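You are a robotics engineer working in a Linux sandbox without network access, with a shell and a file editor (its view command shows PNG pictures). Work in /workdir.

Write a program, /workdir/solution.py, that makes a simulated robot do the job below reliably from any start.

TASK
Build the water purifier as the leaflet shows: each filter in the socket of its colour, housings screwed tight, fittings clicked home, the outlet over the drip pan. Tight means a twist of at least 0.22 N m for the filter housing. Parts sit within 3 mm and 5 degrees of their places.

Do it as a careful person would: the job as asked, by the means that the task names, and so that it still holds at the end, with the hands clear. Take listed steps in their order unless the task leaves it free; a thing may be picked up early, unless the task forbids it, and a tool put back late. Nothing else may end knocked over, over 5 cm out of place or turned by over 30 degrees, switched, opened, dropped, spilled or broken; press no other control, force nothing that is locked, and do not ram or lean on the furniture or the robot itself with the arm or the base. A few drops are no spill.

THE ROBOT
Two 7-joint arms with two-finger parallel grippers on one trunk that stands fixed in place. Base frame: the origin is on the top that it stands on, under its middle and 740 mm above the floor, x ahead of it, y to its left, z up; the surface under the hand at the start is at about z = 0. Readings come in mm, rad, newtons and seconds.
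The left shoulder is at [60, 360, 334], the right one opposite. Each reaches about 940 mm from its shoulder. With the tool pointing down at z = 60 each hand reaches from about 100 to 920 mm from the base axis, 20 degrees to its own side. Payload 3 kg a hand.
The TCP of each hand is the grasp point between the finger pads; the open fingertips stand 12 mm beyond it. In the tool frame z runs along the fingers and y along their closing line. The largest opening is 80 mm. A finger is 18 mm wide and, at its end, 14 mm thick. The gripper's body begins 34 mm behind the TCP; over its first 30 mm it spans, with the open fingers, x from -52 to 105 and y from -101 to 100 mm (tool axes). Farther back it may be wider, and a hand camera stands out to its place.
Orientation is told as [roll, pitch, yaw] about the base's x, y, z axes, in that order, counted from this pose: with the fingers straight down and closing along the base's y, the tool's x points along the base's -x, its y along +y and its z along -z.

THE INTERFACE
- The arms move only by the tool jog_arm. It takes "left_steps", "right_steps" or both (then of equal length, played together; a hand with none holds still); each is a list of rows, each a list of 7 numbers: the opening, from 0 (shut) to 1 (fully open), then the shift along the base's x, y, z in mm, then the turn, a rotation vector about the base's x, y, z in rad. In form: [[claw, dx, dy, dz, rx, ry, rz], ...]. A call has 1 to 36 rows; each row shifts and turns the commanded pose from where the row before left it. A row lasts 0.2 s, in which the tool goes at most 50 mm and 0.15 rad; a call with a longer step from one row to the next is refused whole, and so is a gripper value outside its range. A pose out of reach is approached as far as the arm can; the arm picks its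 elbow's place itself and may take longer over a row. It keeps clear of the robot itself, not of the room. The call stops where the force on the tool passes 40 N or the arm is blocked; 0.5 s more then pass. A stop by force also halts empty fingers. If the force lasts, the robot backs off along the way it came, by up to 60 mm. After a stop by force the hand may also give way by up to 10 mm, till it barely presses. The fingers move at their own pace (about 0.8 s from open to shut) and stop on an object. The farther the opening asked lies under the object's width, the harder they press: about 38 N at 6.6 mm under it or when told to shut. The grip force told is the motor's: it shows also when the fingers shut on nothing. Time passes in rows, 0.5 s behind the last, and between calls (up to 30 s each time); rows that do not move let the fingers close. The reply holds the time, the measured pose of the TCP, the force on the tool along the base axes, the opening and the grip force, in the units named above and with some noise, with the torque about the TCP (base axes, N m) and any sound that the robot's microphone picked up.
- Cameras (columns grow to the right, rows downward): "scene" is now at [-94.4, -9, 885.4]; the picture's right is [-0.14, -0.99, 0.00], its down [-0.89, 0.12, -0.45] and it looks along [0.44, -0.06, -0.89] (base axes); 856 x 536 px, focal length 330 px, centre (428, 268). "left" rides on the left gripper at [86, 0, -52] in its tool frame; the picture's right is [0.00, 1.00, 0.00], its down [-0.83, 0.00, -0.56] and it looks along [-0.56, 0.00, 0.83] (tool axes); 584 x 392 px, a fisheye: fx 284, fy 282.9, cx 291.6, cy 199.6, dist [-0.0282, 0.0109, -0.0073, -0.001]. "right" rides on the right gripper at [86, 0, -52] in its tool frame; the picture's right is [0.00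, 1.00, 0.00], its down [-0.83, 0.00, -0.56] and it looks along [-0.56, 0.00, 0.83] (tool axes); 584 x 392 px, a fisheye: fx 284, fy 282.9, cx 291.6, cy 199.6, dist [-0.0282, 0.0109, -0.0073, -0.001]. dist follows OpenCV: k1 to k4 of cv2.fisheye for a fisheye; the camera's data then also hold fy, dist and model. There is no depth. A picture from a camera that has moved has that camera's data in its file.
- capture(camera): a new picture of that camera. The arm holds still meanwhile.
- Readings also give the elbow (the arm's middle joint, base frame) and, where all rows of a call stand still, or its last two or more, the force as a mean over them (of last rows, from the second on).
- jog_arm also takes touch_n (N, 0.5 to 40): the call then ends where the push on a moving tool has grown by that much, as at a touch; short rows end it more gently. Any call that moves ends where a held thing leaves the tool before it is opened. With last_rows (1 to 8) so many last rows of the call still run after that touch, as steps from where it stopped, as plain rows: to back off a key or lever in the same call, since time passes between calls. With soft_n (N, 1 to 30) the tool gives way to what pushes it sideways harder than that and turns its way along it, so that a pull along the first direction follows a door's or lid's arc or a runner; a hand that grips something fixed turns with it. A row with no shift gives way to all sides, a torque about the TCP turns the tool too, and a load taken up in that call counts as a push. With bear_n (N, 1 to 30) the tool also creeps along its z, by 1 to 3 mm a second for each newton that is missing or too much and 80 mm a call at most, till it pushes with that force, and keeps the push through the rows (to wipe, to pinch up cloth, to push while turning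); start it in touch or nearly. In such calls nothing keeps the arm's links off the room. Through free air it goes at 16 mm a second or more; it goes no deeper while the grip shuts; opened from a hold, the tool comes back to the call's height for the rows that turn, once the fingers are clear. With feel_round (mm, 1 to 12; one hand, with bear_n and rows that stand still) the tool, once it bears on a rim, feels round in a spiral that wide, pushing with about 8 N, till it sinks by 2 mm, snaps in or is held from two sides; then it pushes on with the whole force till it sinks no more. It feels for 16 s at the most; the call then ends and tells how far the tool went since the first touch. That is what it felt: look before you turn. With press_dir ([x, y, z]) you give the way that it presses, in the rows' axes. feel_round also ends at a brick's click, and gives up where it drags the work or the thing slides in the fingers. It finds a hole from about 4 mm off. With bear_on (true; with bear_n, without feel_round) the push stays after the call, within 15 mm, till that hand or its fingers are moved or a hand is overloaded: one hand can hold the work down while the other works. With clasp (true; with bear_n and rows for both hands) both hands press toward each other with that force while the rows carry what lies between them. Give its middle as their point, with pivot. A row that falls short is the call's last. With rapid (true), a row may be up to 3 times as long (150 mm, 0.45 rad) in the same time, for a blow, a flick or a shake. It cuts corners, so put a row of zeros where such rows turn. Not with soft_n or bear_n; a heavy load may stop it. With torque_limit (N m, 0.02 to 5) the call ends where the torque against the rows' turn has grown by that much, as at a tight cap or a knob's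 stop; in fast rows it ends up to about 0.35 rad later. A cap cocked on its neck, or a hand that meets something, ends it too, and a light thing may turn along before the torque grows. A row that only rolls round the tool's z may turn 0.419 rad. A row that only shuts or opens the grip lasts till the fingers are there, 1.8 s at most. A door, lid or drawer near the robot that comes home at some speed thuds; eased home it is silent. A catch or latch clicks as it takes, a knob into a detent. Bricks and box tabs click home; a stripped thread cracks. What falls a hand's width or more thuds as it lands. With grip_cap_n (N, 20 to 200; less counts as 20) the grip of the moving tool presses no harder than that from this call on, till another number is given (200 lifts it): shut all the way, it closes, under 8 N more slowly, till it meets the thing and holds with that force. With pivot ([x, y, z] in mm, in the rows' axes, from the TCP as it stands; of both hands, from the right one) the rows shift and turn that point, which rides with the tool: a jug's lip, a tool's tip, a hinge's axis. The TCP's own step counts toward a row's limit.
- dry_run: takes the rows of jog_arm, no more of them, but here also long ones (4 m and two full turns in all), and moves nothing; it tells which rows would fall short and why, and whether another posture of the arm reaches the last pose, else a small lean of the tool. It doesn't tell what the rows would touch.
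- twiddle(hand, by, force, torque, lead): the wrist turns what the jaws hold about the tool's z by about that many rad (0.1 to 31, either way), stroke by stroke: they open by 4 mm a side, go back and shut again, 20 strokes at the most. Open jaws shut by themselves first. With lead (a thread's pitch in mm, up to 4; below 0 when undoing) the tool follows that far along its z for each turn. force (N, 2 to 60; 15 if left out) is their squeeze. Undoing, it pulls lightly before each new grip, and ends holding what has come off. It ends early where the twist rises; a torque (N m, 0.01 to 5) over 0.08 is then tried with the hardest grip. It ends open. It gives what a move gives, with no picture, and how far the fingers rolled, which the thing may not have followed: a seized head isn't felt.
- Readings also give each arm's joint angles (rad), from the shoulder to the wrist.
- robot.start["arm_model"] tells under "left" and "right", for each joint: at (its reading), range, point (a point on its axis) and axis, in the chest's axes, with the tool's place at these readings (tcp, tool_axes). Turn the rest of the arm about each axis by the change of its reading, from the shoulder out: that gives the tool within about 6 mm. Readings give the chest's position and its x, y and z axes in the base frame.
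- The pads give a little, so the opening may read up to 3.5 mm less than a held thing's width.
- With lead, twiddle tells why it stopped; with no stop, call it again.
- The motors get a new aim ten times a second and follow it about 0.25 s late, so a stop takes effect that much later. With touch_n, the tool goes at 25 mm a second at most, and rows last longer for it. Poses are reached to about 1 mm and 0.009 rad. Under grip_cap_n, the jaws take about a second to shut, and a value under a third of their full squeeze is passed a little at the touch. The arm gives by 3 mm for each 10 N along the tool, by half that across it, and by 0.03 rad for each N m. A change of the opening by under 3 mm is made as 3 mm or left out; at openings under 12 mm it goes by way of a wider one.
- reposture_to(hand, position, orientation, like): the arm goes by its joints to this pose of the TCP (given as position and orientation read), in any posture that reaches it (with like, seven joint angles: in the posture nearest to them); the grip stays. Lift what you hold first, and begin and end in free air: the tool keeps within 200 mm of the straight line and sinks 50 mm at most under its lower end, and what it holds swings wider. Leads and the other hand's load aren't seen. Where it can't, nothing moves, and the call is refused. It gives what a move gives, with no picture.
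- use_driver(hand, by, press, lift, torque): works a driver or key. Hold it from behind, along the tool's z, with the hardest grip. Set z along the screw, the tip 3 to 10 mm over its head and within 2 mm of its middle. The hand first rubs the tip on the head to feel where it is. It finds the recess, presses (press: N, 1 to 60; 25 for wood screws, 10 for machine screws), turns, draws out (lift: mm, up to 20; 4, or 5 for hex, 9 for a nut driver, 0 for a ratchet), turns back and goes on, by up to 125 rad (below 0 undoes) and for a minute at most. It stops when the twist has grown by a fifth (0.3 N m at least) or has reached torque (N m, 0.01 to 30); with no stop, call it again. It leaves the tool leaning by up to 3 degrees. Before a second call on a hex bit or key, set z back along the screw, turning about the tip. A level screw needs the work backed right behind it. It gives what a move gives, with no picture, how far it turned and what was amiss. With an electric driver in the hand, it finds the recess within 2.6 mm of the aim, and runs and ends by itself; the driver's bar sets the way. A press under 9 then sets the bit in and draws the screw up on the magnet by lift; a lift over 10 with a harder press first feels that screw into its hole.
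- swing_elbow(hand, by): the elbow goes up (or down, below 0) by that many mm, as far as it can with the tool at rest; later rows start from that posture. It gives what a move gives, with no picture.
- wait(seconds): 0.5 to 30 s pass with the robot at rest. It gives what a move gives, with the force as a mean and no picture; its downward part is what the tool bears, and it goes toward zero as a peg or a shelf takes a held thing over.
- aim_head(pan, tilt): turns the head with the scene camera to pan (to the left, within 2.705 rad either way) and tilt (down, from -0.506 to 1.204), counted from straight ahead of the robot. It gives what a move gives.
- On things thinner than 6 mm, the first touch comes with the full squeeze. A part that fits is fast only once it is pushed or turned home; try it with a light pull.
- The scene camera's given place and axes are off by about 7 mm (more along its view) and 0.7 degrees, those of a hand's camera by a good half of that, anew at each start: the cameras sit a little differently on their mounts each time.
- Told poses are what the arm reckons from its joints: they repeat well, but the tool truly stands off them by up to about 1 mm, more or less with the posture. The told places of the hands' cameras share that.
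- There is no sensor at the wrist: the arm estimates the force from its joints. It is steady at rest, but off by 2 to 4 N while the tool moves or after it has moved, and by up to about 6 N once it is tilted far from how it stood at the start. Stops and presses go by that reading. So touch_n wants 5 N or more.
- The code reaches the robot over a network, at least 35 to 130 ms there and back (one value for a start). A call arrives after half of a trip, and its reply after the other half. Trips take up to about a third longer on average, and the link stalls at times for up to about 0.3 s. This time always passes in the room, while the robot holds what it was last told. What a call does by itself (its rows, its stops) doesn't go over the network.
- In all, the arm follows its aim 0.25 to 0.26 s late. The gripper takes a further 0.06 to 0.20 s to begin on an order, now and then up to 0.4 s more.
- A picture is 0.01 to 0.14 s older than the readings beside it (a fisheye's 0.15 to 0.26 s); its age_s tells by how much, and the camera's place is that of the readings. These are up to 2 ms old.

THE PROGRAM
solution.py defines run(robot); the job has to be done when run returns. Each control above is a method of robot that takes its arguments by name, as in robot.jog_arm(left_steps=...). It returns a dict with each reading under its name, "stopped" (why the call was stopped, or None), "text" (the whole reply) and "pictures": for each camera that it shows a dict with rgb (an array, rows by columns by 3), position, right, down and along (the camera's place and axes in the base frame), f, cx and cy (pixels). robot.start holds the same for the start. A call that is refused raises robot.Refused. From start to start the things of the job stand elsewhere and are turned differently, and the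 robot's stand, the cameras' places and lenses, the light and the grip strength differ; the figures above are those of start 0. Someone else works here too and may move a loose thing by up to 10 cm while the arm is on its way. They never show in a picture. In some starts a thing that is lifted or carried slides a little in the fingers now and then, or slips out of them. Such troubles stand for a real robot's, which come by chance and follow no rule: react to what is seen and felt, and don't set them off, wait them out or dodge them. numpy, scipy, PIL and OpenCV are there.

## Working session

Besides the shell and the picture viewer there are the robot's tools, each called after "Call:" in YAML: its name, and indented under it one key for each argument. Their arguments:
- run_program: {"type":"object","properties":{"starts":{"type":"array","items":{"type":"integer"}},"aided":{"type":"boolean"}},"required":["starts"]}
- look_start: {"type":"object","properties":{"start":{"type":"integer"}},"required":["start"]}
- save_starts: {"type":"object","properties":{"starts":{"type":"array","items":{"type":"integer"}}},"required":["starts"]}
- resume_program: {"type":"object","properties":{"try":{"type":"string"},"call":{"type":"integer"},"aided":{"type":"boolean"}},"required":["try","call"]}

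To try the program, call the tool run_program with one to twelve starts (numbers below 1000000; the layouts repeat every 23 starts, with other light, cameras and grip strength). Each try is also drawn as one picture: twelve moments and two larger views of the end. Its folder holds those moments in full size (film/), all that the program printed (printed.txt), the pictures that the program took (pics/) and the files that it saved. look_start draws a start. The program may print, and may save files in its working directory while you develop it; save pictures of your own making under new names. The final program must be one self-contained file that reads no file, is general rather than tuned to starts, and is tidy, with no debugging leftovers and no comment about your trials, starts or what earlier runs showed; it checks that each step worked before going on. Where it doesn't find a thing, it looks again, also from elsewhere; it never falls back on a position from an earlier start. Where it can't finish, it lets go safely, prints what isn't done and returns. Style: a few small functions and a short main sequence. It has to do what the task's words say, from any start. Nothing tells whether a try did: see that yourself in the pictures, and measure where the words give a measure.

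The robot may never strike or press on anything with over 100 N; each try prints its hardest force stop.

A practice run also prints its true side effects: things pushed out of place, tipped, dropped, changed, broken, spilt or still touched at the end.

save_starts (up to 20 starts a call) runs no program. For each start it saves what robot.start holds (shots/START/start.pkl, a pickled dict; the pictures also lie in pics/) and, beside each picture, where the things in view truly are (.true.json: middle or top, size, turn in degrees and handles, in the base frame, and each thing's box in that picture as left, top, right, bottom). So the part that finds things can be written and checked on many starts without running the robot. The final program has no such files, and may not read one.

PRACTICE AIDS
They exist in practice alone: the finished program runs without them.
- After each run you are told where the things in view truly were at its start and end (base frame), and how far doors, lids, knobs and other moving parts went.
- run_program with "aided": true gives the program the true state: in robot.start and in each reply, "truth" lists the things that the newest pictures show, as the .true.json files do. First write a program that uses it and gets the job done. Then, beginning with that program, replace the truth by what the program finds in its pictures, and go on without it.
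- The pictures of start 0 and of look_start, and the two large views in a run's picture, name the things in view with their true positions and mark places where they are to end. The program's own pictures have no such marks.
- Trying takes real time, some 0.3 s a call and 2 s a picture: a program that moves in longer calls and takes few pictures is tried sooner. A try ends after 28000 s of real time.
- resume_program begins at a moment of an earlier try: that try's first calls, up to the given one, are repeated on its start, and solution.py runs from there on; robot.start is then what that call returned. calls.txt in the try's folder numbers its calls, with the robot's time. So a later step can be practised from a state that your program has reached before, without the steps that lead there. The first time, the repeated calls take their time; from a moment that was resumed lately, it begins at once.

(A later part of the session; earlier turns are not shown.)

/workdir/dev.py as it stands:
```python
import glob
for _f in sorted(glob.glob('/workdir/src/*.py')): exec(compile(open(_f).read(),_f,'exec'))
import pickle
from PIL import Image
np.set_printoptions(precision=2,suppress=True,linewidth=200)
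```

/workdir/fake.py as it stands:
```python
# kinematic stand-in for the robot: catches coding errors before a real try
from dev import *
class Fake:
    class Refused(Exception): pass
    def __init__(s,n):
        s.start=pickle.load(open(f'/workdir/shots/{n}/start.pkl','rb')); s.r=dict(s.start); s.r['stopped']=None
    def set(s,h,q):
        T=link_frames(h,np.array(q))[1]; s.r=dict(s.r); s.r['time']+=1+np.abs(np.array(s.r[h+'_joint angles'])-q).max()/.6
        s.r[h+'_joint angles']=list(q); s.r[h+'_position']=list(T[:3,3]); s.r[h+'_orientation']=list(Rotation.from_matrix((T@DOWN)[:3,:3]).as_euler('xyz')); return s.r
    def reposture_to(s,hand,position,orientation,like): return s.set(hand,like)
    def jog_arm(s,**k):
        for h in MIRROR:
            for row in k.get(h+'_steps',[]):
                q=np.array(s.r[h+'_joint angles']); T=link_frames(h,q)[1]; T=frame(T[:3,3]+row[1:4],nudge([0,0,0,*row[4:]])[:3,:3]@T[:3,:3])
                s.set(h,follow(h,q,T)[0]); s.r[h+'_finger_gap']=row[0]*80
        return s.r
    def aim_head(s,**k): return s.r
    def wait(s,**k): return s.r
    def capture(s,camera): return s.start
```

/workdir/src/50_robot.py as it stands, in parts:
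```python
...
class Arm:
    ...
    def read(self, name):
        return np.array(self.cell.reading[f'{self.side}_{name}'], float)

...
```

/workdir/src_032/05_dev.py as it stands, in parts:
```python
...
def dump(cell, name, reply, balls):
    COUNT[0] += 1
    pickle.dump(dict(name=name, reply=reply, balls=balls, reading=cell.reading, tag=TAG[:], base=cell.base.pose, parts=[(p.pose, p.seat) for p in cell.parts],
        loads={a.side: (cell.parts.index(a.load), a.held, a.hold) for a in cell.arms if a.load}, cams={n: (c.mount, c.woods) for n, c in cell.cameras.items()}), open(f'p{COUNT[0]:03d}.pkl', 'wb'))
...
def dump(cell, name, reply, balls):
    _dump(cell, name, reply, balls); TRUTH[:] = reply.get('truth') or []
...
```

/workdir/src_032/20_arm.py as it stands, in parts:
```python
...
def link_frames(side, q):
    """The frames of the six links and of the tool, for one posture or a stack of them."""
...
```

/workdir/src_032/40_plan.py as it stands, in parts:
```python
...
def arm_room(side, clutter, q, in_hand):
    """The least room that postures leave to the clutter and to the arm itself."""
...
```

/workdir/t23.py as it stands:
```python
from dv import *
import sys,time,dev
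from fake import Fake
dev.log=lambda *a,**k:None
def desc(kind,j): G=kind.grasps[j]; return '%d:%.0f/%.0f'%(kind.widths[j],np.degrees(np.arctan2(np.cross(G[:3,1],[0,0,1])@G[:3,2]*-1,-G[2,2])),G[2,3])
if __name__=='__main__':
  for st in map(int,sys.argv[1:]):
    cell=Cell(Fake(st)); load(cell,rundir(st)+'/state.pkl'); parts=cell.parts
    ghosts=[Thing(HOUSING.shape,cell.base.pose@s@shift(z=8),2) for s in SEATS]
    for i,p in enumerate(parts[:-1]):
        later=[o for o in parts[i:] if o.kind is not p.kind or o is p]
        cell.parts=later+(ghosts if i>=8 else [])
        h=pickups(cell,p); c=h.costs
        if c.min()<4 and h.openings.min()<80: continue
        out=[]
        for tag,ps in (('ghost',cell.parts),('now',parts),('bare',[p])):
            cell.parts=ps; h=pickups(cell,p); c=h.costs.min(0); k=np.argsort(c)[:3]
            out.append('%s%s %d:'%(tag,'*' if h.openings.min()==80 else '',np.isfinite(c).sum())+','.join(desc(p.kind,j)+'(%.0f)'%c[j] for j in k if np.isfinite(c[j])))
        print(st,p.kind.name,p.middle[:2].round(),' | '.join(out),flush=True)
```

```bash
cd /workdir; grep '^1 \|^10 \|^17 ' tmp/a.txt tmp/b.txt | cut -c1-700; cat > t22b.py <<'E'
import dev,sys,pickle,traceback
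_route=dev.route
N=[0]
def route(side,clutter,start,goal,in_hand):
    try: return _route(side,clutter,start,goal,in_hand)
    except dev.Trouble:
        N[0]+=1
        print('ROUTE',side,start,goal,dev.arm_room(side,clutter,dev.np.array([start,goal]),in_hand),[f.name for f in traceback.extract_stack()[-7:-1]],dev.link_frames(side,dev.np.array([start,goal]))[1][:,:3,3].round().tolist(),flush=True)
        pickle.dump((side,clutter,start,goal,in_hand),open(f'tmp/route{sys.argv[1]}_{N[0]}.pkl','wb'))
        if N[0]>2: sys.exit()
        raise
dev.route=route
exec(open('t21.py').read())
E
(python t22b.py 1 17 > tmp/a.txt 2>&1 & python t22b.py 10 > tmp/b.txt 2>&1; wait); grep ROUTE tmp/a.txt tmp/b.txt | cut -c1-330
```

```text
tmp/a.txt:10 84s  gas:R(1) gas:R(1) gas:L(1) gas:L(3) fil:L(1) fil:L(1) fil:R(1) fil:L(0) hou:L(0) hou:R(1) hou:L(1) hou:R57:75/90(7) [no free way for the right arm] hou:R57:75/90(10) [no free way for the right arm] hou:L(1) hou:R(1) jum:L(1) jum:L(3) jum:L(2) jum:R(1) gau:R(0) kno:R(1) pan:L(0) gri:L(0) out:L(1) out:L(1)
tmp/b.txt:1 115s  gas:L(1) gas:L(1) gas:L4:-0/16(10) gas:R4:-29/17(4) gas:R(1) fil:R(1) fil:R(1) fil:L(1) fil:R(1) hou:R(1) hou:L(1) hou:L(0) hou:L(1) jum:L(1) jum:L(1) jum:R(1) jum:L(1) jum:R(2) [no free way for the right arm] jum:R(1) [no free way for the right arm] jum:R(1) [no free way for the right arm] jum:R(1) [no free way for the right arm] jum:R(1) [no free way for the right arm] jum:R(1) [no free way for the right arm] jum:R(1) [no free way for the right arm] jum:R(1) gau:L(1) [no free way for the right arm] gau:L(1) [no free way for the right arm] gau:L(1) [no free way for the right arm] gau:L(1) [no free way for the right arm] gau:L(1) [no free way for the right arm] gau:L(1) [no
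tmp/b.txt:17 91s  gas:R(1) gas:R(1) gas:R4:-0/16(8) gas:R(1) gas:R(1) fil:R(0) fil:R(1) fil:L(0) fil:R(0) hou:L(1) hou:R(1) hou:L(1) hou:R(1) jum:L(1) jum:R(1) jum:R(0) jum:L(1) jum:R(2) [no free way for the right arm] jum:R(1) jum:L(1) jum:L(1) gau:L(1) kno:L(0) pan:L(0) gri:L(0) out:L(1) out:L(0)
tmp/a.txt:ROUTE right [ 0.77  0.11 -0.04  2.71 -0.7   1.13 -0.27] [-2.63 -1.13 -2.    1.57 -0.86  1.85 -2.8 ] [4.   1.07] ['install', 'place', 'fetch', 'hover_over', 'use', 'travel'] [[320.0, -259.0, 106.0], [209.0, 158.0, 116.0]]
tmp/a.txt:ROUTE right [ 0.18  0.56 -0.1   1.93  0.11  1.56  0.02] [-2.63 -1.13 -2.    1.57 -0.86  1.85 -2.8 ] [4.   1.07] ['install', 'place', 'fetch', 'hover_over', 'use', 'travel'] [[487.0, -306.0, 106.0], [209.0, 158.0, 116.0]]
tmp/a.txt:ROUTE right [ 0.18  0.56 -0.1   1.93  0.11  1.56  0.02] [-2.63 -1.13 -2.    1.57 -0.86  1.85 -2.8 ] [4.   1.07] ['install', 'place', 'fetch', 'hover_over', 'use', 'travel'] [[487.0, -306.0, 106.0], [209.0, 158.0, 116.0]]
tmp/b.txt:ROUTE right [ 0.  -0.9  0.   2.1  0.   1.3  0. ] [ 0.46 -0.57  1.42  2.83 -2.47 -0.37 -1.65] [4.   1.63] ['fetch', 'take2', 'take', 'hover_over', 'use', 'travel'] [[386.0, -360.0, 698.0], [16.0, -131.0, 119.0]]
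tmp/b.txt:ROUTE right [ 0.   -0.81  0.    1.86  0.    1.46  0.  ] [ 0.46 -0.57  1.42  2.83 -2.47 -0.37 -1.65] [4.   1.63] ['fetch', 'take2', 'take', 'hover_over', 'use', 'travel'] [[371.0, -360.0, 763.0], [16.0, -131.0, 119.0]]
```

```bash
cd /workdir; ls; wc -l src/*.py; cat solution.py
```

```text
__pycache__
cases.py
dev.py
dv.py
fake.py
gs.sh
kin.py
lg.sh
mont.py
old
ortho.py
pics
pk.py
pt.py
runs
shots
solution.py
src
src_023
src_025
src_029
src_032
start0
t1.py
t10.py
t11.py
t12.py
t13.py
t14.py
t15.py
t16.py
t17.py
t18.py
t19.py
t2.py
t20.py
t21.py
t22.py
t22b.py
t23.py
t24.py
t3.py
t30.py
t31.py
t32.py
t33.py
t34.py
t35.py
t36.py
t37.py
t38.py
t39.py
t4.py
t40.py
t41.py
t42.py
t43.py
t44.py
t45.py
t46.py
t47.py
t48.py
t5.py
t50.py
t51.py
t52.py
t53.py
t54.py
t55.py
t56.py
t6.py
t60.py
t61.py
t62.py
t63.py
t64.py
t65.py
t7.py
t8.py
t9.py
tmp
v
xlib.py
xp.py
    21 src/00_head.py
    39 src/05_dev.py
   116 src/10_geom.py
   110 src/20_arm.py
   136 src/30_kit.py
   100 src/35_view.py
   117 src/40_plan.py
   176 src/50_robot.py
   217 src/60_fit.py
   133 src/65_find.py
   159 src/70_survey.py
   113 src/75_search.py
   123 src/80_choose.py
   188 src/85_handle.py
   129 src/88_seat.py
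   188 src/90_build.py
  2065 total
import sys; sys.path.insert(0,'/workdir')
from xp import *
def run(robot):
    S=os.getcwd().split('start')[-1]
    cell=restore(robot,f'/workdir/runs/029_start{S}',{'27':68,'32':71}[S])
    steps=leaflet_steps(SEATS)[12:]
    try:
        for step in steps: carry_out(cell,step)
    except Trouble as e: log('FAILED',e)
    for arm in cell.arms: arm.travel(PARKED)
```

```bash
cd /workdir; cat src/00_head.py src/05_dev.py src/10_geom.py src/20_arm.py
```

```text
import contextlib
import itertools
import re

import cv2
import numpy as np
from numpy.linalg import inv, norm
from scipy.spatial.distance import cdist
from scipy.spatial.transform import Rotation


class Trouble(Exception):
    """A step did not go as planned."""


class Blocked(Trouble):
    """No hand can get at a part, or bring it on."""

    def __init__(self, why, part):
        super().__init__(why)
        self.part = part
import pickle
COUNT = [0]; TAG = []
import os
def log(*a, **k): print(*a, **k, flush=True, **({'file': open('log.txt', 'a')} if '/runs/' in os.getcwd() else {}))
def dump(cell, name, reply, balls):
    COUNT[0] += 1
    pickle.dump(dict(name=name, reply=reply, balls=balls, reading=cell.reading, tag=TAG[:], base=cell.base.pose, parts=[(p.pose, p.seat) for p in cell.parts],
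        loads={a.side: (cell.parts.index(a.load), a.held, a.hold) for a in cell.arms if a.load}, cams={n: (c.mount, c.woods) for n, c in cell.cameras.items()}), open(f'p{COUNT[0]:03d}.pkl', 'wb'))
OFFERS = []
def p6(T): return np.r_[T[:3, 3], np.degrees(rotvec(T))]
def save(cell, name='state.pkl'):
    pickle.dump(dict(middle=cell.middle, base=cell.base.pose, leaflet=cell.leaflet.pose, parts=[(p.pose, p.seat) for p in cell.parts],
                     cams={n: (c.mount, c.woods) for n, c in cell.cameras.items()}), open(name, 'wb'))
def load(cell, name):
    s = pickle.load(open(name, 'rb')); cell.middle = s['middle']; cell.base.pose = s['base']; cell.bounds.append(walls(cell.middle))
    cell.leaflet.pose = s['leaflet']; cell.parts = [Thing(k.shape, p, 3, k) for k, (p, _) in zip(KIT, s['parts'])]
    for p, (_, seat) in zip(cell.parts, s['parts']): p.seat = seat
    for n, (m, w) in s['cams'].items(): cell.cameras[n].mount, cell.cameras[n].woods = m, w
TRUTH = []
def off(cell, part):
    """estimate minus truth, where the truth is told"""
    T = [t for t in TRUTH if norm(t['centre'] - part.middle) < 30]
    return 'err ' + str((part.middle - min(T, key=lambda t: norm(t['centre'] - part.middle))['centre']).round(1)) if T else ''
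_dump = dump
def dump(cell, name, reply, balls):
    _dump(cell, name, reply, balls); TRUTH[:] = reply.get('truth') or []
def say(arm, tag, ref=None):
    r = arm.cell.reading; lines = [l for l in r['text'].split('\n') if not l.startswith(('left', 'right', 'time', 'chest', 'head ', 'stopped'))]
    log('   ', tag, 't%.0f' % r['time'], p6(inv(ref) @ arm.tool @ arm.held) if ref is not None else '', 'F', arm.read('force'), 'M', arm.read('moment'), 'gap', arm.read('finger_gap'), r['stopped'], lines)
def truth_at(cell, seat, reach=25):
    for t in TRUTH:
        c = apply(inv(cell.base.pose @ seat), np.array([t['centre']], float))[0]
        if norm(c[:2]) < reach and 'base' not in t['name']: log('    truth', t['name'], c, 'yaw', t['yaw'], 'tilt', t['tilt'], t['foot_top_z'])
def note(cell, name, arguments):
    r = cell.reading; lines = [l for l in r['text'].split('\n') if l.startswith('heard')]
    if lines or r['stopped'] and 'as much as was asked' not in r['stopped']: log('    *', name, 't%.0f' % r['time'], (r['stopped'] or '')[:150], lines)
def base_off(cell, near):
    T = [t for t in TRUTH if 'base' in t['name']]
    return 'true ' + str((np.array(T[0]['centre'][:2]) - cell.base.pose[:2, 3]).round(1)) + ' %.1f' % ((T[0]['yaw'] - np.degrees(rotvec(cell.base.pose)[2]) + 90) % 180 - 90) if T else ''
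# ---------------------------------------------------------------- frames

def rot(axis, angle):
    """Rotation matrices about x, y or z (0, 1, 2), for one angle or an array of them."""
    angle = np.asarray(angle, float)
    R = np.zeros(angle.shape + (3, 3))
    j, k = (axis + 1) % 3, (axis + 2) % 3
    R[..., axis, axis] = 1
    R[..., j, j] = R[..., k, k] = np.cos(angle)
    R[..., k, j], R[..., j, k] = np.sin(angle), -np.sin(angle)
    return R


def frame(p=(0, 0, 0), R=np.eye(3)):
    p, R = np.asarray(p, float), np.asarray(R, float)
    T = np.zeros(np.broadcast_shapes(p.shape[:-1], R.shape[:-2]) + (4, 4))
    T[..., :3, :3], T[..., :3, 3], T[..., 3, 3] = R, p, 1
    return T


def shift(x=0., y=0., z=0.):
    return frame((x, y, z))


def turn(axis, angle):
    return frame(R=rot(axis, angle))


def nudge(v):
    """The frame of a shift and a rotation vector, six numbers."""
    return frame(v[:3], cv2.Rodrigues(np.array(v[3:6], float))[0])


def rotvec(R):
    return Rotation.from_matrix(R[..., :3, :3]).as_rotvec()


def apply(T, points):
    return points @ np.swapaxes(T[..., :3, :3], -1, -2) + T[..., None, :3, 3]


def unit(v):
    return v / (norm(v, axis=-1, keepdims=True) + 1e-12)


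# ---------------------------------------------------------------- shapes

class Solid:
    """A box or a turned body: its distance field, and samples of its edges.

    An edge sample is a row of point, tangent, the normals of the two faces, and a flag for a sharp crease."""

    def __init__(self, colour, at, half, bore, edges, profile=None):
        self.colour, self.at, self.half, self.bore, self.profile = colour, at, np.array(half, float), bore, profile
        self.inverse = inv(at)
        self.edges = np.hstack([apply(at, edges[:, :3])]
                               + [edges[:, k:k + 3] @ at[:3, :3].T for k in (3, 6, 9)] + [edges[:, 12:]])

    def distance(self, points):
        p = apply(self.inverse, points)
        d = np.abs(p) - self.half
        if self.profile is not None:
            r = np.hypot(p[..., 0], p[..., 1])
            outer = r - np.interp(p[..., 2], self.profile[:, 1], self.profile[:, 0])
            d = np.stack([np.maximum(outer, self.bore - r) if self.bore else outer, d[..., 2]], -1)
        return norm(np.maximum(d, 0), axis=-1) + np.minimum(d.max(-1), 0)


def line_samples(a, b, n1, n2, sharp, step):
    count = max(1, round(norm(b - a) / step))
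    points = a + np.outer((np.arange(count) + .5) / count, b - a)
    return np.hstack([points, np.tile([*unit(b - a), *n1, *n2, sharp], (count, 1))])


def box(colour, low, high, at=np.eye(4), step=2.):
    half, axes, edges = np.subtract(high, low) / 2, np.eye(3), []
    for i, s, t in itertools.product(range(3), (-1, 1), (-1, 1)):
        n1, n2 = s * axes[i - 1], t * axes[i - 2]
        middle, along = (n1 + n2) * half, axes[i] * half
        edges.append(line_samples(middle - along, middle + along, n1, n2, 1, step))
    return Solid(colour, at @ frame(np.add(low, high) / 2), half, 0, np.vstack(edges))


def lathe(colour, profile, at=np.eye(4), bore=0., step=2.):
    """A body turned about z from its outline: (radius, z) pairs from bottom to top."""
    profile = np.array(profile, float)
    middle = (profile[0, 1] + profile[-1, 1]) / 2
    profile[:, 1] -= middle
    loop = np.array([(r, 0, z) for r, z in [(bore, profile[0, 1]), *profile, (bore, profile[-1, 1])]])
    normals = np.cross([0, 1, 0], unit(np.roll(loop, -1, 0) - loop))
    facets = max(24, 2 * round(np.pi * profile[:, 0].max() / step))
    half_facet, edges = rot(2, np.pi / facets), []
    for i, (corner, n, before) in enumerate(zip(loop, normals, np.roll(normals, 1, 0))):
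        if corner[0] > 0:
            edges.append([[*corner, 0, 1, 0, *before, *n, before @ n < .5]])
            if 0 < i < len(profile) and abs(n[2]) < .9:
                edges.append(line_samples(corner, loop[i + 1], half_facet @ n, n @ half_facet, 0, step))
    edges = np.vstack(edges)
    round_about = [np.hstack([(edges[:, :12].reshape(-1, 4, 3) @ R.T).reshape(-1, 12), edges[:, 12:]])
                   for R in rot(2, np.arange(facets) * 2 * np.pi / facets)]
    radius = profile[:, 0].max()
    half = (radius, radius, profile[-1, 1])
    return Solid(colour, at @ shift(z=middle), half, bore, np.vstack(round_about), profile)


def rod(colour, a, b, radius):
    along = np.subtract(b, a)
    R = Rotation.align_vectors([along], [[0, 0, 1]])[0].as_matrix()
    return lathe(colour, [(radius, 0), (radius, norm(along))], frame(a, R))


def distance(shape, pose, points):
    """From the points to the nearest solid of a shape (a list of solids) that stands at pose."""
    local = apply(inv(pose), points)
    return np.min([solid.distance(local) for solid in shape], axis=0)



# ---------------------------------------------------------------- the arms' build

LIMITS = np.array([[-2.862, -1.727, -2.862, .105, -2.862, -.575, -3.647],
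                   [2.862, 1.727, 2.862, 3.036, 2.862, 3.124, 2.076]])
SHOULDER, UPPER_ARM, FOREARM, HAND = np.array([(60, -360, 334), (82.5, 0, 316), (-82.5, 0, 384), (-88, 0, 207)])
MIRROR = {'right': np.eye(4), 'left': np.diag([1., -1, 1, 1])}
DOWN = np.diag([-1., 1, -1, 1])
EASY = np.array([0, 0, 0, 2., 0, 1.1, 0])
PARKED = np.array([0, -.9, 0, 2.1, 0, 1.3, 0])
LINK_BALLS = [np.array(balls, float) for balls in (
    [(0, 0, -160, 66), (0, 0, -90, 66), (0, 62, 0, 68), (0, -62, 0, 68)],
    [(0, 0, 70, 68), (0, 0, 150, 64)],
    [(0, 0, 215, 62), (45, 0, 275, 66), (82.5, 52, 316, 62), (82.5, -52, 316, 62)],
    [(-50, 0, 50, 66), (-82.5, 0, 105, 60)],
    [(0, 0, -230, 58), (0, 35, -175, 50), (0, 75, -125, 38), (0, 88, -70, 40), (0, 80, 0, 54), (0, 30, 0, 54)],
    [(0, 0, 0, 52), (-45, 0, 0, 52), (-88, 0, -38, 48), (-88, 0, 20, 48), (-88, 0, 70, 48)])]


def link_frames(side, q):
    """The frames of the six links and of the tool, for one posture or a stack of them."""
    R = list(itertools.accumulate((rot(2 - i % 2, q[..., i]) for i in range(7)), np.matmul))
    elbow = SHOULDER + R[2] @ UPPER_ARM
    wrist = elbow + R[3] @ FOREARM
    origins = [SHOULDER, SHOULDER, SHOULDER, elbow, wrist, wrist, wrist + R[5] @ HAND]
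    frames = [MIRROR[side] @ frame(p, axes) for p, axes in zip(origins, R)]
    return frames[:6], frames[6] @ MIRROR[side]


def postures(side, tools, steps=48):
    """All postures for a stack of tool poses, found by stepping the last joint, and the pose that each is for."""
    tools = MIRROR[side] @ tools @ MIRROR[side]
    index = np.repeat(np.arange(len(tools)), steps)
    q7 = np.tile(np.linspace(*LIMITS[:, 6], steps), len(tools))
    R6 = tools[index, :3, :3] @ rot(2, -q7)
    v = np.einsum('nji,nj->ni', R6, SHOULDER - tools[index, :3, 3]) + HAND
    a, b = norm(UPPER_ARM), norm(FOREARM)
    with np.errstate(invalid='ignore'):
        q4 = np.arccos(((v ** 2).sum(1) - a * a - b * b) / (2 * a * b))
        q4 += np.arctan2(UPPER_ARM[0], UPPER_ARM[2]) - np.arctan2(FOREARM[0], FOREARM[2])
        u = -FOREARM - rot(1, -q4) @ UPPER_ARM
        spread = np.arccos(u[:, 2] / np.hypot(v[:, 0], v[:, 2]))
    found = []
    for bend in (spread, -spread):
        q6 = (np.arctan2(-v[:, 0], v[:, 2]) + bend + 1.8) % (2 * np.pi) - 1.8
        k = np.flatnonzero((q6 > LIMITS[0, 5]) & (q6 < LIMITS[1, 5]))
        w = np.einsum('nij,nj->ni', rot(1, q6[k]), v[k])
        q5 = np.angle(u[k, 0] * (w[:, 0] - 1j * w[:, 1]))
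        R = R6[k] @ rot(1, -q6[k]) @ rot(2, -q5) @ rot(1, -q4[k])
        for s in (1, -1):
            q1, q3 = np.arctan2(s * R[:, 1, 2], s * R[:, 0, 2]), np.arctan2(s * R[:, 2, 1], -s * R[:, 2, 0])
            found.append(np.c_[q1, s * np.arccos(R[:, 2, 2].clip(-1, 1)), q3, q4[k], q5, q6[k], q7[k], index[k]])
    found = np.vstack(found)
    found = found[leeway(found[:, :7]) > .08]
    return found[:, :7], found[:, 7].astype(int)


def leeway(q):
    return np.minimum(q - LIMITS[0], LIMITS[1] - q).min(-1)


def strain(q):
    """How awkward postures are: far from the easy one, near a joint's end or nearly stretched out."""
    return ((q - EASY) ** 2 @ [.1, .1, .25, .05, .15, .1, .05] + 30 * np.maximum(0, .35 - leeway(q)) ** 2
            + 20 * np.maximum(0, .9 - q[..., 3]) ** 2)


def hand_balls(opening):
    """Balls (x, y, z, radius) that fill the hand, in the tool frame."""
    grid, y = itertools.product, opening / 2
    fingers = [(x, side * (y + out), z, r) for side in (-1, 1) for xs, outs, z, r in (
        ((-7, 7), (2, 12), 10, 2), ((0,), (7,), 0, 9), ((0,), (10,), -14, 12), ((0,), (13,), -28, 13))
        for x, out in grid(xs, outs)]
    body = [*grid((-10, 10), np.linspace(-91, 91, 13), [-44], [10]), *grid([0], np.linspace(-80, 80, 7), [-62], [23]),
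            *grid([0], np.linspace(-76, 76, 5), [-86], [28]), (0, 0, -122, 46), *grid([0], (-62, 62), [-128], [30])]
    plug = [*grid([-48], (-13, 13), (-49, -77), [4]), (-36, 0, -63, 18)]
    camera = [(x, s, z, 3) for (x, z), s in grid(((102, -62), (92, -49), (78, -59), (88, -73)), (-10, 10))]
    return np.array(fingers + body + plug + camera + [(90, 0, -61, 14), (64, 0, -74, 12), (42, 0, -80, 12)], float)


def carry(T, balls):
    centres = apply(T, balls[..., :3])
    return np.concatenate([centres, np.broadcast_to(balls[..., 3:], centres.shape[:-1] + (1,))], -1)


def arm_balls(side, q, in_hand):
    """The balls of the links, from the shoulder out, and of the hand with its load."""
    links, tool = link_frames(side, q)
    return [carry(T, balls) for T, balls in zip(links, LINK_BALLS)] + [carry(tool, in_hand)]


def ball_gap(a, b):
    a, b = a[..., None, :], b[..., None, :, :]
    return (norm(a[..., :3] - b[..., :3], axis=-1) - a[..., 3] - b[..., 3]).min((-1, -2))


def follow(side, q, tools):
    """The postures nearest to q that reach the tool poses, and whether they do."""
    goal = MIRROR[side] @ tools @ MIRROR[side]
    for _ in range(8):
        links, tool = link_frames('right', q)
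        axes = np.stack([T[..., :3, 2 - i % 2] for i, T in enumerate(links + [tool])], -2)
        levers = np.stack([(tool - T)[..., :3, 3] for T in links + [tool]], -2)
        J = np.concatenate([np.cross(axes, levers) / 300, axes], -1)
        miss = np.concatenate([(goal - tool)[..., :3, 3] / 300, rotvec(goal @ inv(tool))], -1)
        yielding = J * np.clip(np.minimum(q - LIMITS[0], LIMITS[1] - q) / .4, .02, 1)[..., None] ** 2
        step = yielding @ np.linalg.solve(np.swapaxes(J, -1, -2) @ yielding + 1e-5 * np.eye(6), miss[..., None])
        q = q + step[..., 0] / np.maximum(1, 2 * np.abs(step).max(-2))
    return q, (norm(miss, axis=-1) < 1e-3) & (leeway(q) > .05)
```

```bash
cd /workdir; cat src/30_kit.py src/40_plan.py
```

```text
# ---------------------------------------------------------------- the kit

WOOD, WHITE, DARK, BLUE, GREEN, BEIGE, CLEAR, STEEL = range(8)
CHROME = WOOD
TABLE = np.array([850, 1400])
TOP = 40
RIM = 62
SOCKETS = {'sediment': (-135, BEIGE), 'carbon': (-45, DARK), 'membrane': (45, BLUE), 'mineral': (135, GREEN)}
SEATS = [shift(x, 52, TOP) for x, _ in SOCKETS.values()]
JUMPER_SEATS = [shift(x, -8, TOP) for x in (-90, 0, 90)]
GAUGE_SEAT, KNOB_SEAT, OUTLET_SEAT, PAN_SEAT = (shift(x, y, TOP) for x, y in
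                                                ((-140, -58), (-60, -58), (45, -58), (125, -61)))
HALF_TURN = turn(2, [0, np.pi])
ALL_ROUND = turn(2, np.arange(24) * np.pi / 12)
QUARTER = np.pi / 2
FIRM = 200


def base_shape():
    pegs = [seat @ shift(x) for seat in JUMPER_SEATS for x in (-20, 20)] + [GAUGE_SEAT, KNOB_SEAT, OUTLET_SEAT]
    tray = [((36.3, -31.1, 0), (39.1, 31.1, 5)), ((14, 28.3, 0), (36.3, 31.1, 5)), ((-36.3, 28.3, 0), (-14, 31.1, 5))]
    return ([box(WHITE, (-189.4, -99.4, 2), (189.4, 99.4, TOP - 2), step=8)]
            + [lathe(colour, [(23.1, 0), (23.1, RIM - TOP)], seat, 18.5) for seat, (_, colour) in zip(SEATS, SOCKETS.values())]
            + [lathe(STEEL, [(4.5, 0), (4.5, 8.5)], peg) for peg in pegs]
            + [box(WHITE, low, high, PAN_SEAT @ T, 4) for low, high in tray for T in HALF_TURN])


def tip_depth(tilt):
    """How far the fingers' lowest corner lies under the TCP of a tilted hand."""
    return 12 * np.cos(tilt) + 9 * abs(np.sin(tilt))


def grasp(spin, tilt, height, back=0.):
    """A tool pose in a part's frame; with a positive tilt the hand leans so that its camera rises."""
    return turn(2, spin) @ shift(back * np.sign(tilt), 0, height) @ turn(1, tilt) @ DOWN


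def low_grasps(spin, tips, tilts):
    """Grasps from above whose fingertips stay at the given height."""
    return [grasp(spin, t, tips + tip_depth(t)) for t in np.radians(tilts)]


def side_grasps(spin, height, axis_height, tilts):
    """Grasps of a part that may lie on its side, drawn back so that the fingertips then clear the table."""
    return [grasp(spin, t, height, max(0, 2 + tip_depth(QUARTER - abs(t)) - axis_height)) for t in np.radians(tilts)]


def lying(height, slope=0.):
    return shift(z=height) @ turn(0, QUARTER + slope)


def lying_grasps(x, z, tilts):
    """Grasps from above of a lying jumper, with the fingers closing along its sockets."""
    return [inv(lying(9.5, .03)) @ T @ G for T in shift(x, -z) @ HALF_TURN for G in low_grasps(0, 2.5, tilts)]


def pinches(axis, *centres):
    """Grasps from every side, deep and shallow, that close along an axis (0, 1, 2) of a part about these points."""
    line = (turn(2, QUARTER), np.eye(4), turn(0, QUARTER))[axis]
    return [frame(centre) @ line @ turn(1, tilt) @ DOWN @ shift(z=-back)
            for centre in centres for tilt in np.radians(range(0, 360, 15)) for back in (1, 7)]


class Kind:
    """A sort of part: its shape, its turns that look alike, its usual and its spare grasps by their width in the jaws,
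    its ways to rest, the squeeze in N that it takes, and the blur in mm with which a picture shows its foot in the hand."""

    def __init__(self, name, shape, alike, usual, spare, rests=(), leans=(0,), squeeze=FIRM, blur=2.5):
        self.name, self.shape, self.alike, self.leans = name, shape, alike, turn(0, leans)
        self.rests, self.squeeze, self.blur = np.array([np.eye(4), *rests]), squeeze, blur
        usual, spare = ([(width, G) for width, grasps in grips.items() for G in grasps if self.fits(width, G)]
                        for grips in (usual, spare))
        self.usual, (self.widths, self.grasps) = len(usual), map(np.array, zip(*usual, *spare))
        self.points = np.vstack([solid.edges[:, :3] for solid in shape])
        self.middle = (self.points.min(0) + self.points.max(0)) / 2
        points = self.points[np.unique(np.round(self.points / 14), axis=0, return_index=True)[1]]
        self.balls = np.c_[points, np.full(len(points), 3.)]

    def fits(self, width, grasp):
        hand = hand_balls(min(80, width + PLAY))
        return (distance(self.shape, inv(grasp), hand[:, :3]) > hand[:, 3] + 1).all()


def outlet_shape():
    bends = [(0, 26), (0, 111.5), (4.2, 121.8), (14.5, 126), (68, 126), (73, 124), (75, 119), (75, 109)]
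    return ([lathe(WHITE, [(20.1, 0), (21.1, 1), (21.1, 12), (20.1, 13)]), lathe(WHITE, [(11, 13), (11, 23), (8, 26)])]
            + [rod(STEEL, (x, 0, z), (u, 0, w), 3.7) for (x, z), (u, w) in zip(bends, bends[1:])])


PLAY = 15
TILTS = (0, -12, 15, -22, 30, -29, 42, 52)
BASE = base_shape()
LEAFLET = [box(WHITE, (-210, 0, 4), (210, 3, 301), turn(0, -.52), 8), box(WHITE, (-205, 15, 0), (205, 150, 21), step=40)]
GASKET = Kind('gasket', [lathe(DARK, [(27.5, 0), (28.5, 1), (28.5, 7), (27.5, 8)], bore=24)], ALL_ROUND,
              {4.8: [shift(y=y) @ G for y in (-25.3, 25.3) for G in low_grasps(0, 3.5, [0]) + low_grasps(0, 2.2, TILTS[1:])]},
              {4.8: pinches(1, (0, -25.3, 4), (0, 25.3, 4)), 8: pinches(2, (-25, 0, 4), (25, 0, 4))},
              squeeze=20, blur=1.5)
FILTERS = [Kind(name + ' filter', [lathe(WHITE, [(18, 0), (18, 15)]), lathe(colour, [(17, 15), (17, 94.3), (15.3, 96)])],
                ALL_ROUND, {34: side_grasps(0, 82, 17, (0, -20, 20, -40, 40, -60, 60, -90, 75, 90))},
                {34: pinches(1, (0, 0, 30), (0, 0, 55), (0, 0, 82))}, [lying(18, .01)])
           for name, (_, colour) in SOCKETS.items()]
HOUSING = Kind('housing', [lathe(CLEAR, [(26.6, 0), (26.6, 80)]), lathe(WHITE, [(28.7, 80), (28.7, 98.5), (26.2, 101)])], ALL_ROUND,
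               {57: side_grasps(0, 90, 28, (0, -20, 20, -30, -40, -50, -60, -75, -90, -110, 45, 60, 75, 90, 110, 130)),
                53: side_grasps(0, 50, 27, (-70, -90, -110, 70, 90, 110)) + side_grasps(0, 18, 27, (-90, -115, 90, 115))},
               {57: pinches(1, (0, 0, 90)), 53: pinches(1, (0, 0, 14), (0, 0, 38), (0, 0, 62))}, [lying(26.6, -.025)], blur=6)
JUMPER = Kind('jumper', [solid for x in (-20, 20) for solid in (
                  lathe(WHITE, [(9.5, 0), (9.5, 11.2)], shift(x), 5, 1.7), lathe(WHITE, [(8.5, 11.2), (8.5, 26.3), (5.3, 30)], shift(x), step=1.7))]
              + [rod(BLUE, (-11, 0, 20.4), (11, 0, 20.4), 5)], HALF_TURN,
              {57: [grasp(QUARTER, t, 19) for t in np.radians((0, -12, 12, -24))]
               + side_grasps(QUARTER, 21.5, 9.5, (-40, -45, -55, -70, -90, -112, 55, 60, 75, 90, 112, 130)),
               30: lying_grasps(20, 15, (0, -22, 22, 45)) + lying_grasps(-20, 15, (0, -22, 22, 45)), 10: lying_grasps(0, 20.4, [0])},
              {58: pinches(0, (0, 0, 15)), 18: pinches(1, (-20, 0, 15), (20, 0, 15)), 30: pinches(2, (-20, 0, 15), (20, 0, 15))},
              [lying(9.5, .03)], leans=(0, -.22, .22), squeeze=20, blur=2)
KNOB = Kind('knob', [lathe(BLUE, [(16, 0), (16, 9)], bore=5), lathe(BLUE, [(16, 9), (16, 17.5), (13.5, 20)])], ALL_ROUND,
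            {32: low_grasps(0, 5, TILTS)}, {32: pinches(1, (0, 0, 10)), 20: pinches(2, (-5, 0, 10), (5, 0, 10))}, blur=2)
GAUGE = Kind('gauge', [lathe(CHROME, [(11, 0), (11, 14)], bore=5), lathe(CHROME, [(20, 14), (20, 24.6)]), lathe(WHITE, [(19, 24.6), (18.6, 26)])],
             ALL_ROUND, {40: low_grasps(0, 10, TILTS) + [G @ shift(z=-6) for G in low_grasps(0, 12, (-35, 55))]},
             {40: pinches(1, (0, 0, 19)), 26: pinches(2, (0, 0, 13))})
PAN = Kind('drip pan', [box(STEEL, (-35.5, -27.5, 0), (35.5, 27.5, 2.8))]
           + [box(STEEL, low, (35.5, 27.5, 18), T) for low in ((-35.5, 24.7, 0), (32.7, -27.5, 0)) for T in HALF_TURN],
           HALF_TURN, {71: low_grasps(QUARTER, 7, TILTS), 55: low_grasps(0, 7, TILTS)},
           {71: pinches(0, (0, -14, 9), (0, 0, 9), (0, 14, 9)), 55: pinches(1, (-22, 0, 9), (0, 0, 9), (22, 0, 9))}, blur=2)
GRID = Kind('drip grid', [box(BLUE, (-31, 20, 0), (31, 23, 20), T) for T in HALF_TURN]
            + [box(BLUE, (x - 1.7, -20, 16), (x + 1.7, 20, 20)) for x in np.linspace(-29.3, 29.3, 8)],
            HALF_TURN, {62: low_grasps(QUARTER, 14, TILTS[:5]), 46: low_grasps(0, 14, TILTS[:5])},
            {62: pinches(0, (0, -14, 15), (0, 14, 15)), 46: pinches(1, (-18, 0, 12), (0, 0, 12), (18, 0, 12))}, blur=1.5)
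OUTLET = Kind('outlet', outlet_shape(), HALF_TURN[:1],
              {9: [T @ G for T in HALF_TURN for z in (55, 95) for G in side_grasps(QUARTER, z, 21.7 - z / 8, (-42, -55, -70, -90, 55, 70, 90))]
               + [grasp(spin, t, 123) for spin in (0, np.pi) for t in np.radians((0, -20, 20))]},
              {9: [T @ G for T in ALL_ROUND[::3] for G in pinches(1, (0, 0, 45), (0, 0, 80))[::2]]
               + [G @ T for T in HALF_TURN for axis in (1, 2) for G in pinches(axis, (40, 0, 126))[::2]]},
              [T @ lying(21.7, .125) @ T for T in HALF_TURN])
KIT = [GASKET] * 4 + FILTERS + [HOUSING] * 4 + [JUMPER] * 3 + [KNOB, GAUGE, PAN, GRID, OUTLET]
PLAINEST_FIRST = FILTERS + [GRID, KNOB, HOUSING, JUMPER, OUTLET, GAUGE, PAN, GASKET]


# ---------------------------------------------------------------- planning

HOVER = 90
SWEEP = np.array([650, 650, 450, 550, 280, 280, 130])


class Thing:
    """A shape at a pose; doubt is the gap, in mm, that an arm keeps from it at the least."""

    def __init__(self, shape, pose, doubt, kind=None):
        self.shape, self.pose, self.doubt, self.kind = shape, pose, doubt, kind
        self.seat, self.failed, self.seen = None, [], 0.

    @property
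    def middle(self):
        return self.pose[:3, 3] + (self.pose[:3, :3] @ self.kind.middle if self.kind else 0)


class Clutter:
    """Things and balls to keep clear of."""

    def __init__(self, things, balls=(), reach=4):
        blocks = [(thing.pose @ solid.at, solid.half, solid.profile is not None, solid.bore, 0, thing.doubt)
                  for thing in things for solid in thing.shape]
        blocks += [(frame(ball[:3]), np.zeros(3), False, 0, ball[3], 15) for ball in balls]
        poses, self.half, self.turned, self.bore, self.radius, self.doubt = map(np.array, zip(*blocks))
        self.inverse, self.centre = inv(poses)[:, :3], poses[:, :3, 3]
        self.reach = norm(self.half, axis=1) + self.radius + reach * self.doubt

    def room(self, balls):
        """The gap round each ball, counted in doubts, up to four."""
        flat = balls.reshape(-1, 4)
        i, j = np.nonzero(cdist(flat[:, :3], self.centre) - flat[:, 3:] < self.reach)
        p = np.einsum('nij,nj->ni', self.inverse[j], np.c_[flat[i, :3], np.ones(len(i))])
        turned = self.turned[j]
        p[turned, 0], p[turned, 1] = np.hypot(p[turned, 0], p[turned, 1]), 0
        d = np.abs(p) - self.half[j]
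        d[:, 0] = np.where(self.bore[j] > 0, np.maximum(d[:, 0], self.bore[j] - p[:, 0]), d[:, 0])
        gap = norm(np.maximum(d, 0), axis=1) + np.minimum(d.max(1), 0) - self.radius[j] - flat[i, 3]
        room = np.full(len(flat), 4.)
        np.minimum.at(room, i, gap / self.doubt[j])
        return room.reshape(balls.shape[:-1])


def arm_room(side, clutter, q, in_hand):
    """The least room that postures leave to the clutter and to the arm itself."""
    balls = arm_balls(side, q, in_hand)
    coarse = balls[6][..., ::2, :]
    shoulder = ball_gap(np.concatenate(balls[4:6] + [coarse], -2), np.concatenate(balls[:2], -2))
    forearm = ball_gap(coarse, np.concatenate(balls[2:4] + [balls[4][..., :3, :]], -2))
    return np.minimum(clutter.room(np.concatenate(balls[1:], -2)).min(-1), np.minimum(shoulder - 25, forearm) / 6)


def rate(side, clutter, tools, hands, hover=HOVER):
    """For each tool pose, the cost and the posture of the best way to come down on it; inf where there is none."""
    costs, best = np.full(len(tools), np.inf), np.zeros((len(tools), 7))
    hands = np.broadcast_to(hands, (len(tools), *hands.shape[-2:]))
    room = clutter.room(carry(tools, hands))
    k = np.flatnonzero(room.min(1) > 1)
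    for lift in (.2, .5, 1):
        room[k] = np.minimum(room[k], clutter.room(carry(shift(z=lift * hover) @ tools[k], hands[k])))
        k = k[room[k].min(1) > 1]
    q, index = postures(side, tools[k])
    index = k[index]
    order = np.lexsort((strain(q), index))
    rank = np.arange(len(order)) - np.searchsorted(index[order], index[order])
    order = order[np.isin(rank, (0, 2, 5, 9, 14, 20, 28))]
    if len(order):
        q, index = q[order], index[order]
        above, reached = follow(side, q, shift(z=hover) @ tools[index])
        links = np.minimum(arm_room(side, clutter, q, hands[index, ::9] - (0, 0, 0, 8)),
                           arm_room(side, clutter, above, hands[index]))
        cost = (np.maximum(strain(q), strain(above)) + 2 * ((above - q) ** 2).sum(1) + .3 * (4 - links) ** 2
                + .5 * (4 - np.sort(room[index], 1)[:, :12].mean(1)) ** 2)
        cost[~reached | (links < 1)] = np.inf
        order = np.argsort(-cost)
        costs[index[order]], best[index[order]] = cost[order], q[order]
    return costs, best


def route(side, clutter, start, goal, in_hand):
    """Postures that lead from start to goal with room to spare, found by growing a tree from either end."""
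    random = np.random.default_rng()
    for spare in (18, 8, 0):
        balls = in_hand + (0, 0, 0, spare)
        ends = arm_room(side, clutter, np.array([start, goal]), balls)

        def clear(a, b):
            q = np.linspace(a, b, int(norm((b - a) * SWEEP) / 14) + 2)
            away = norm((q[:, None] - [start, goal]) * SWEEP, axis=-1)
            wanted = np.minimum(2, (ends - .1 + np.maximum(0, away - 25) / 20).min(1))
            return all((arm_room(side, clutter, q[k::4], balls) > wanted[k::4]).all() for k in range(min(4, len(q))))

        if clear(start, goal):
            return [goal]
        trees = [[start]], [[goal]]
        for attempt in range(250):
            near = start + random.random() * (goal - start) + random.normal(0, .25 + attempt / 200, 7)
            via = np.clip(near + random.random() * .4 * (PARKED - near), LIMITS[0] + .1, LIMITS[1] - .1)
            links, tool = link_frames(side, via)
            if spare and (tool[0, 3] < 0 or links[3][2, 3] < 480) or arm_room(side, clutter, via, balls) < 2:
                continue
            joined = []
            for tree in trees:
                branch = min(tree, key=lambda path: norm((path[-1] - via) * SWEEP))
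                if clear(branch[-1], via):
                    tree.append(branch + [via])
                    joined.append(tree[-1])
            if len(joined) == 2:
                path, short = joined[0] + joined[1][-2::-1], [start]
                while len(path) > 1:
                    path = path[next((k for k in range(len(path) - 1, 1, -1) if clear(path[0], path[k])), 1):]
                    short.append(path[0])
                return short[1:]
    raise Trouble(f'no free way for the {side} arm')
```

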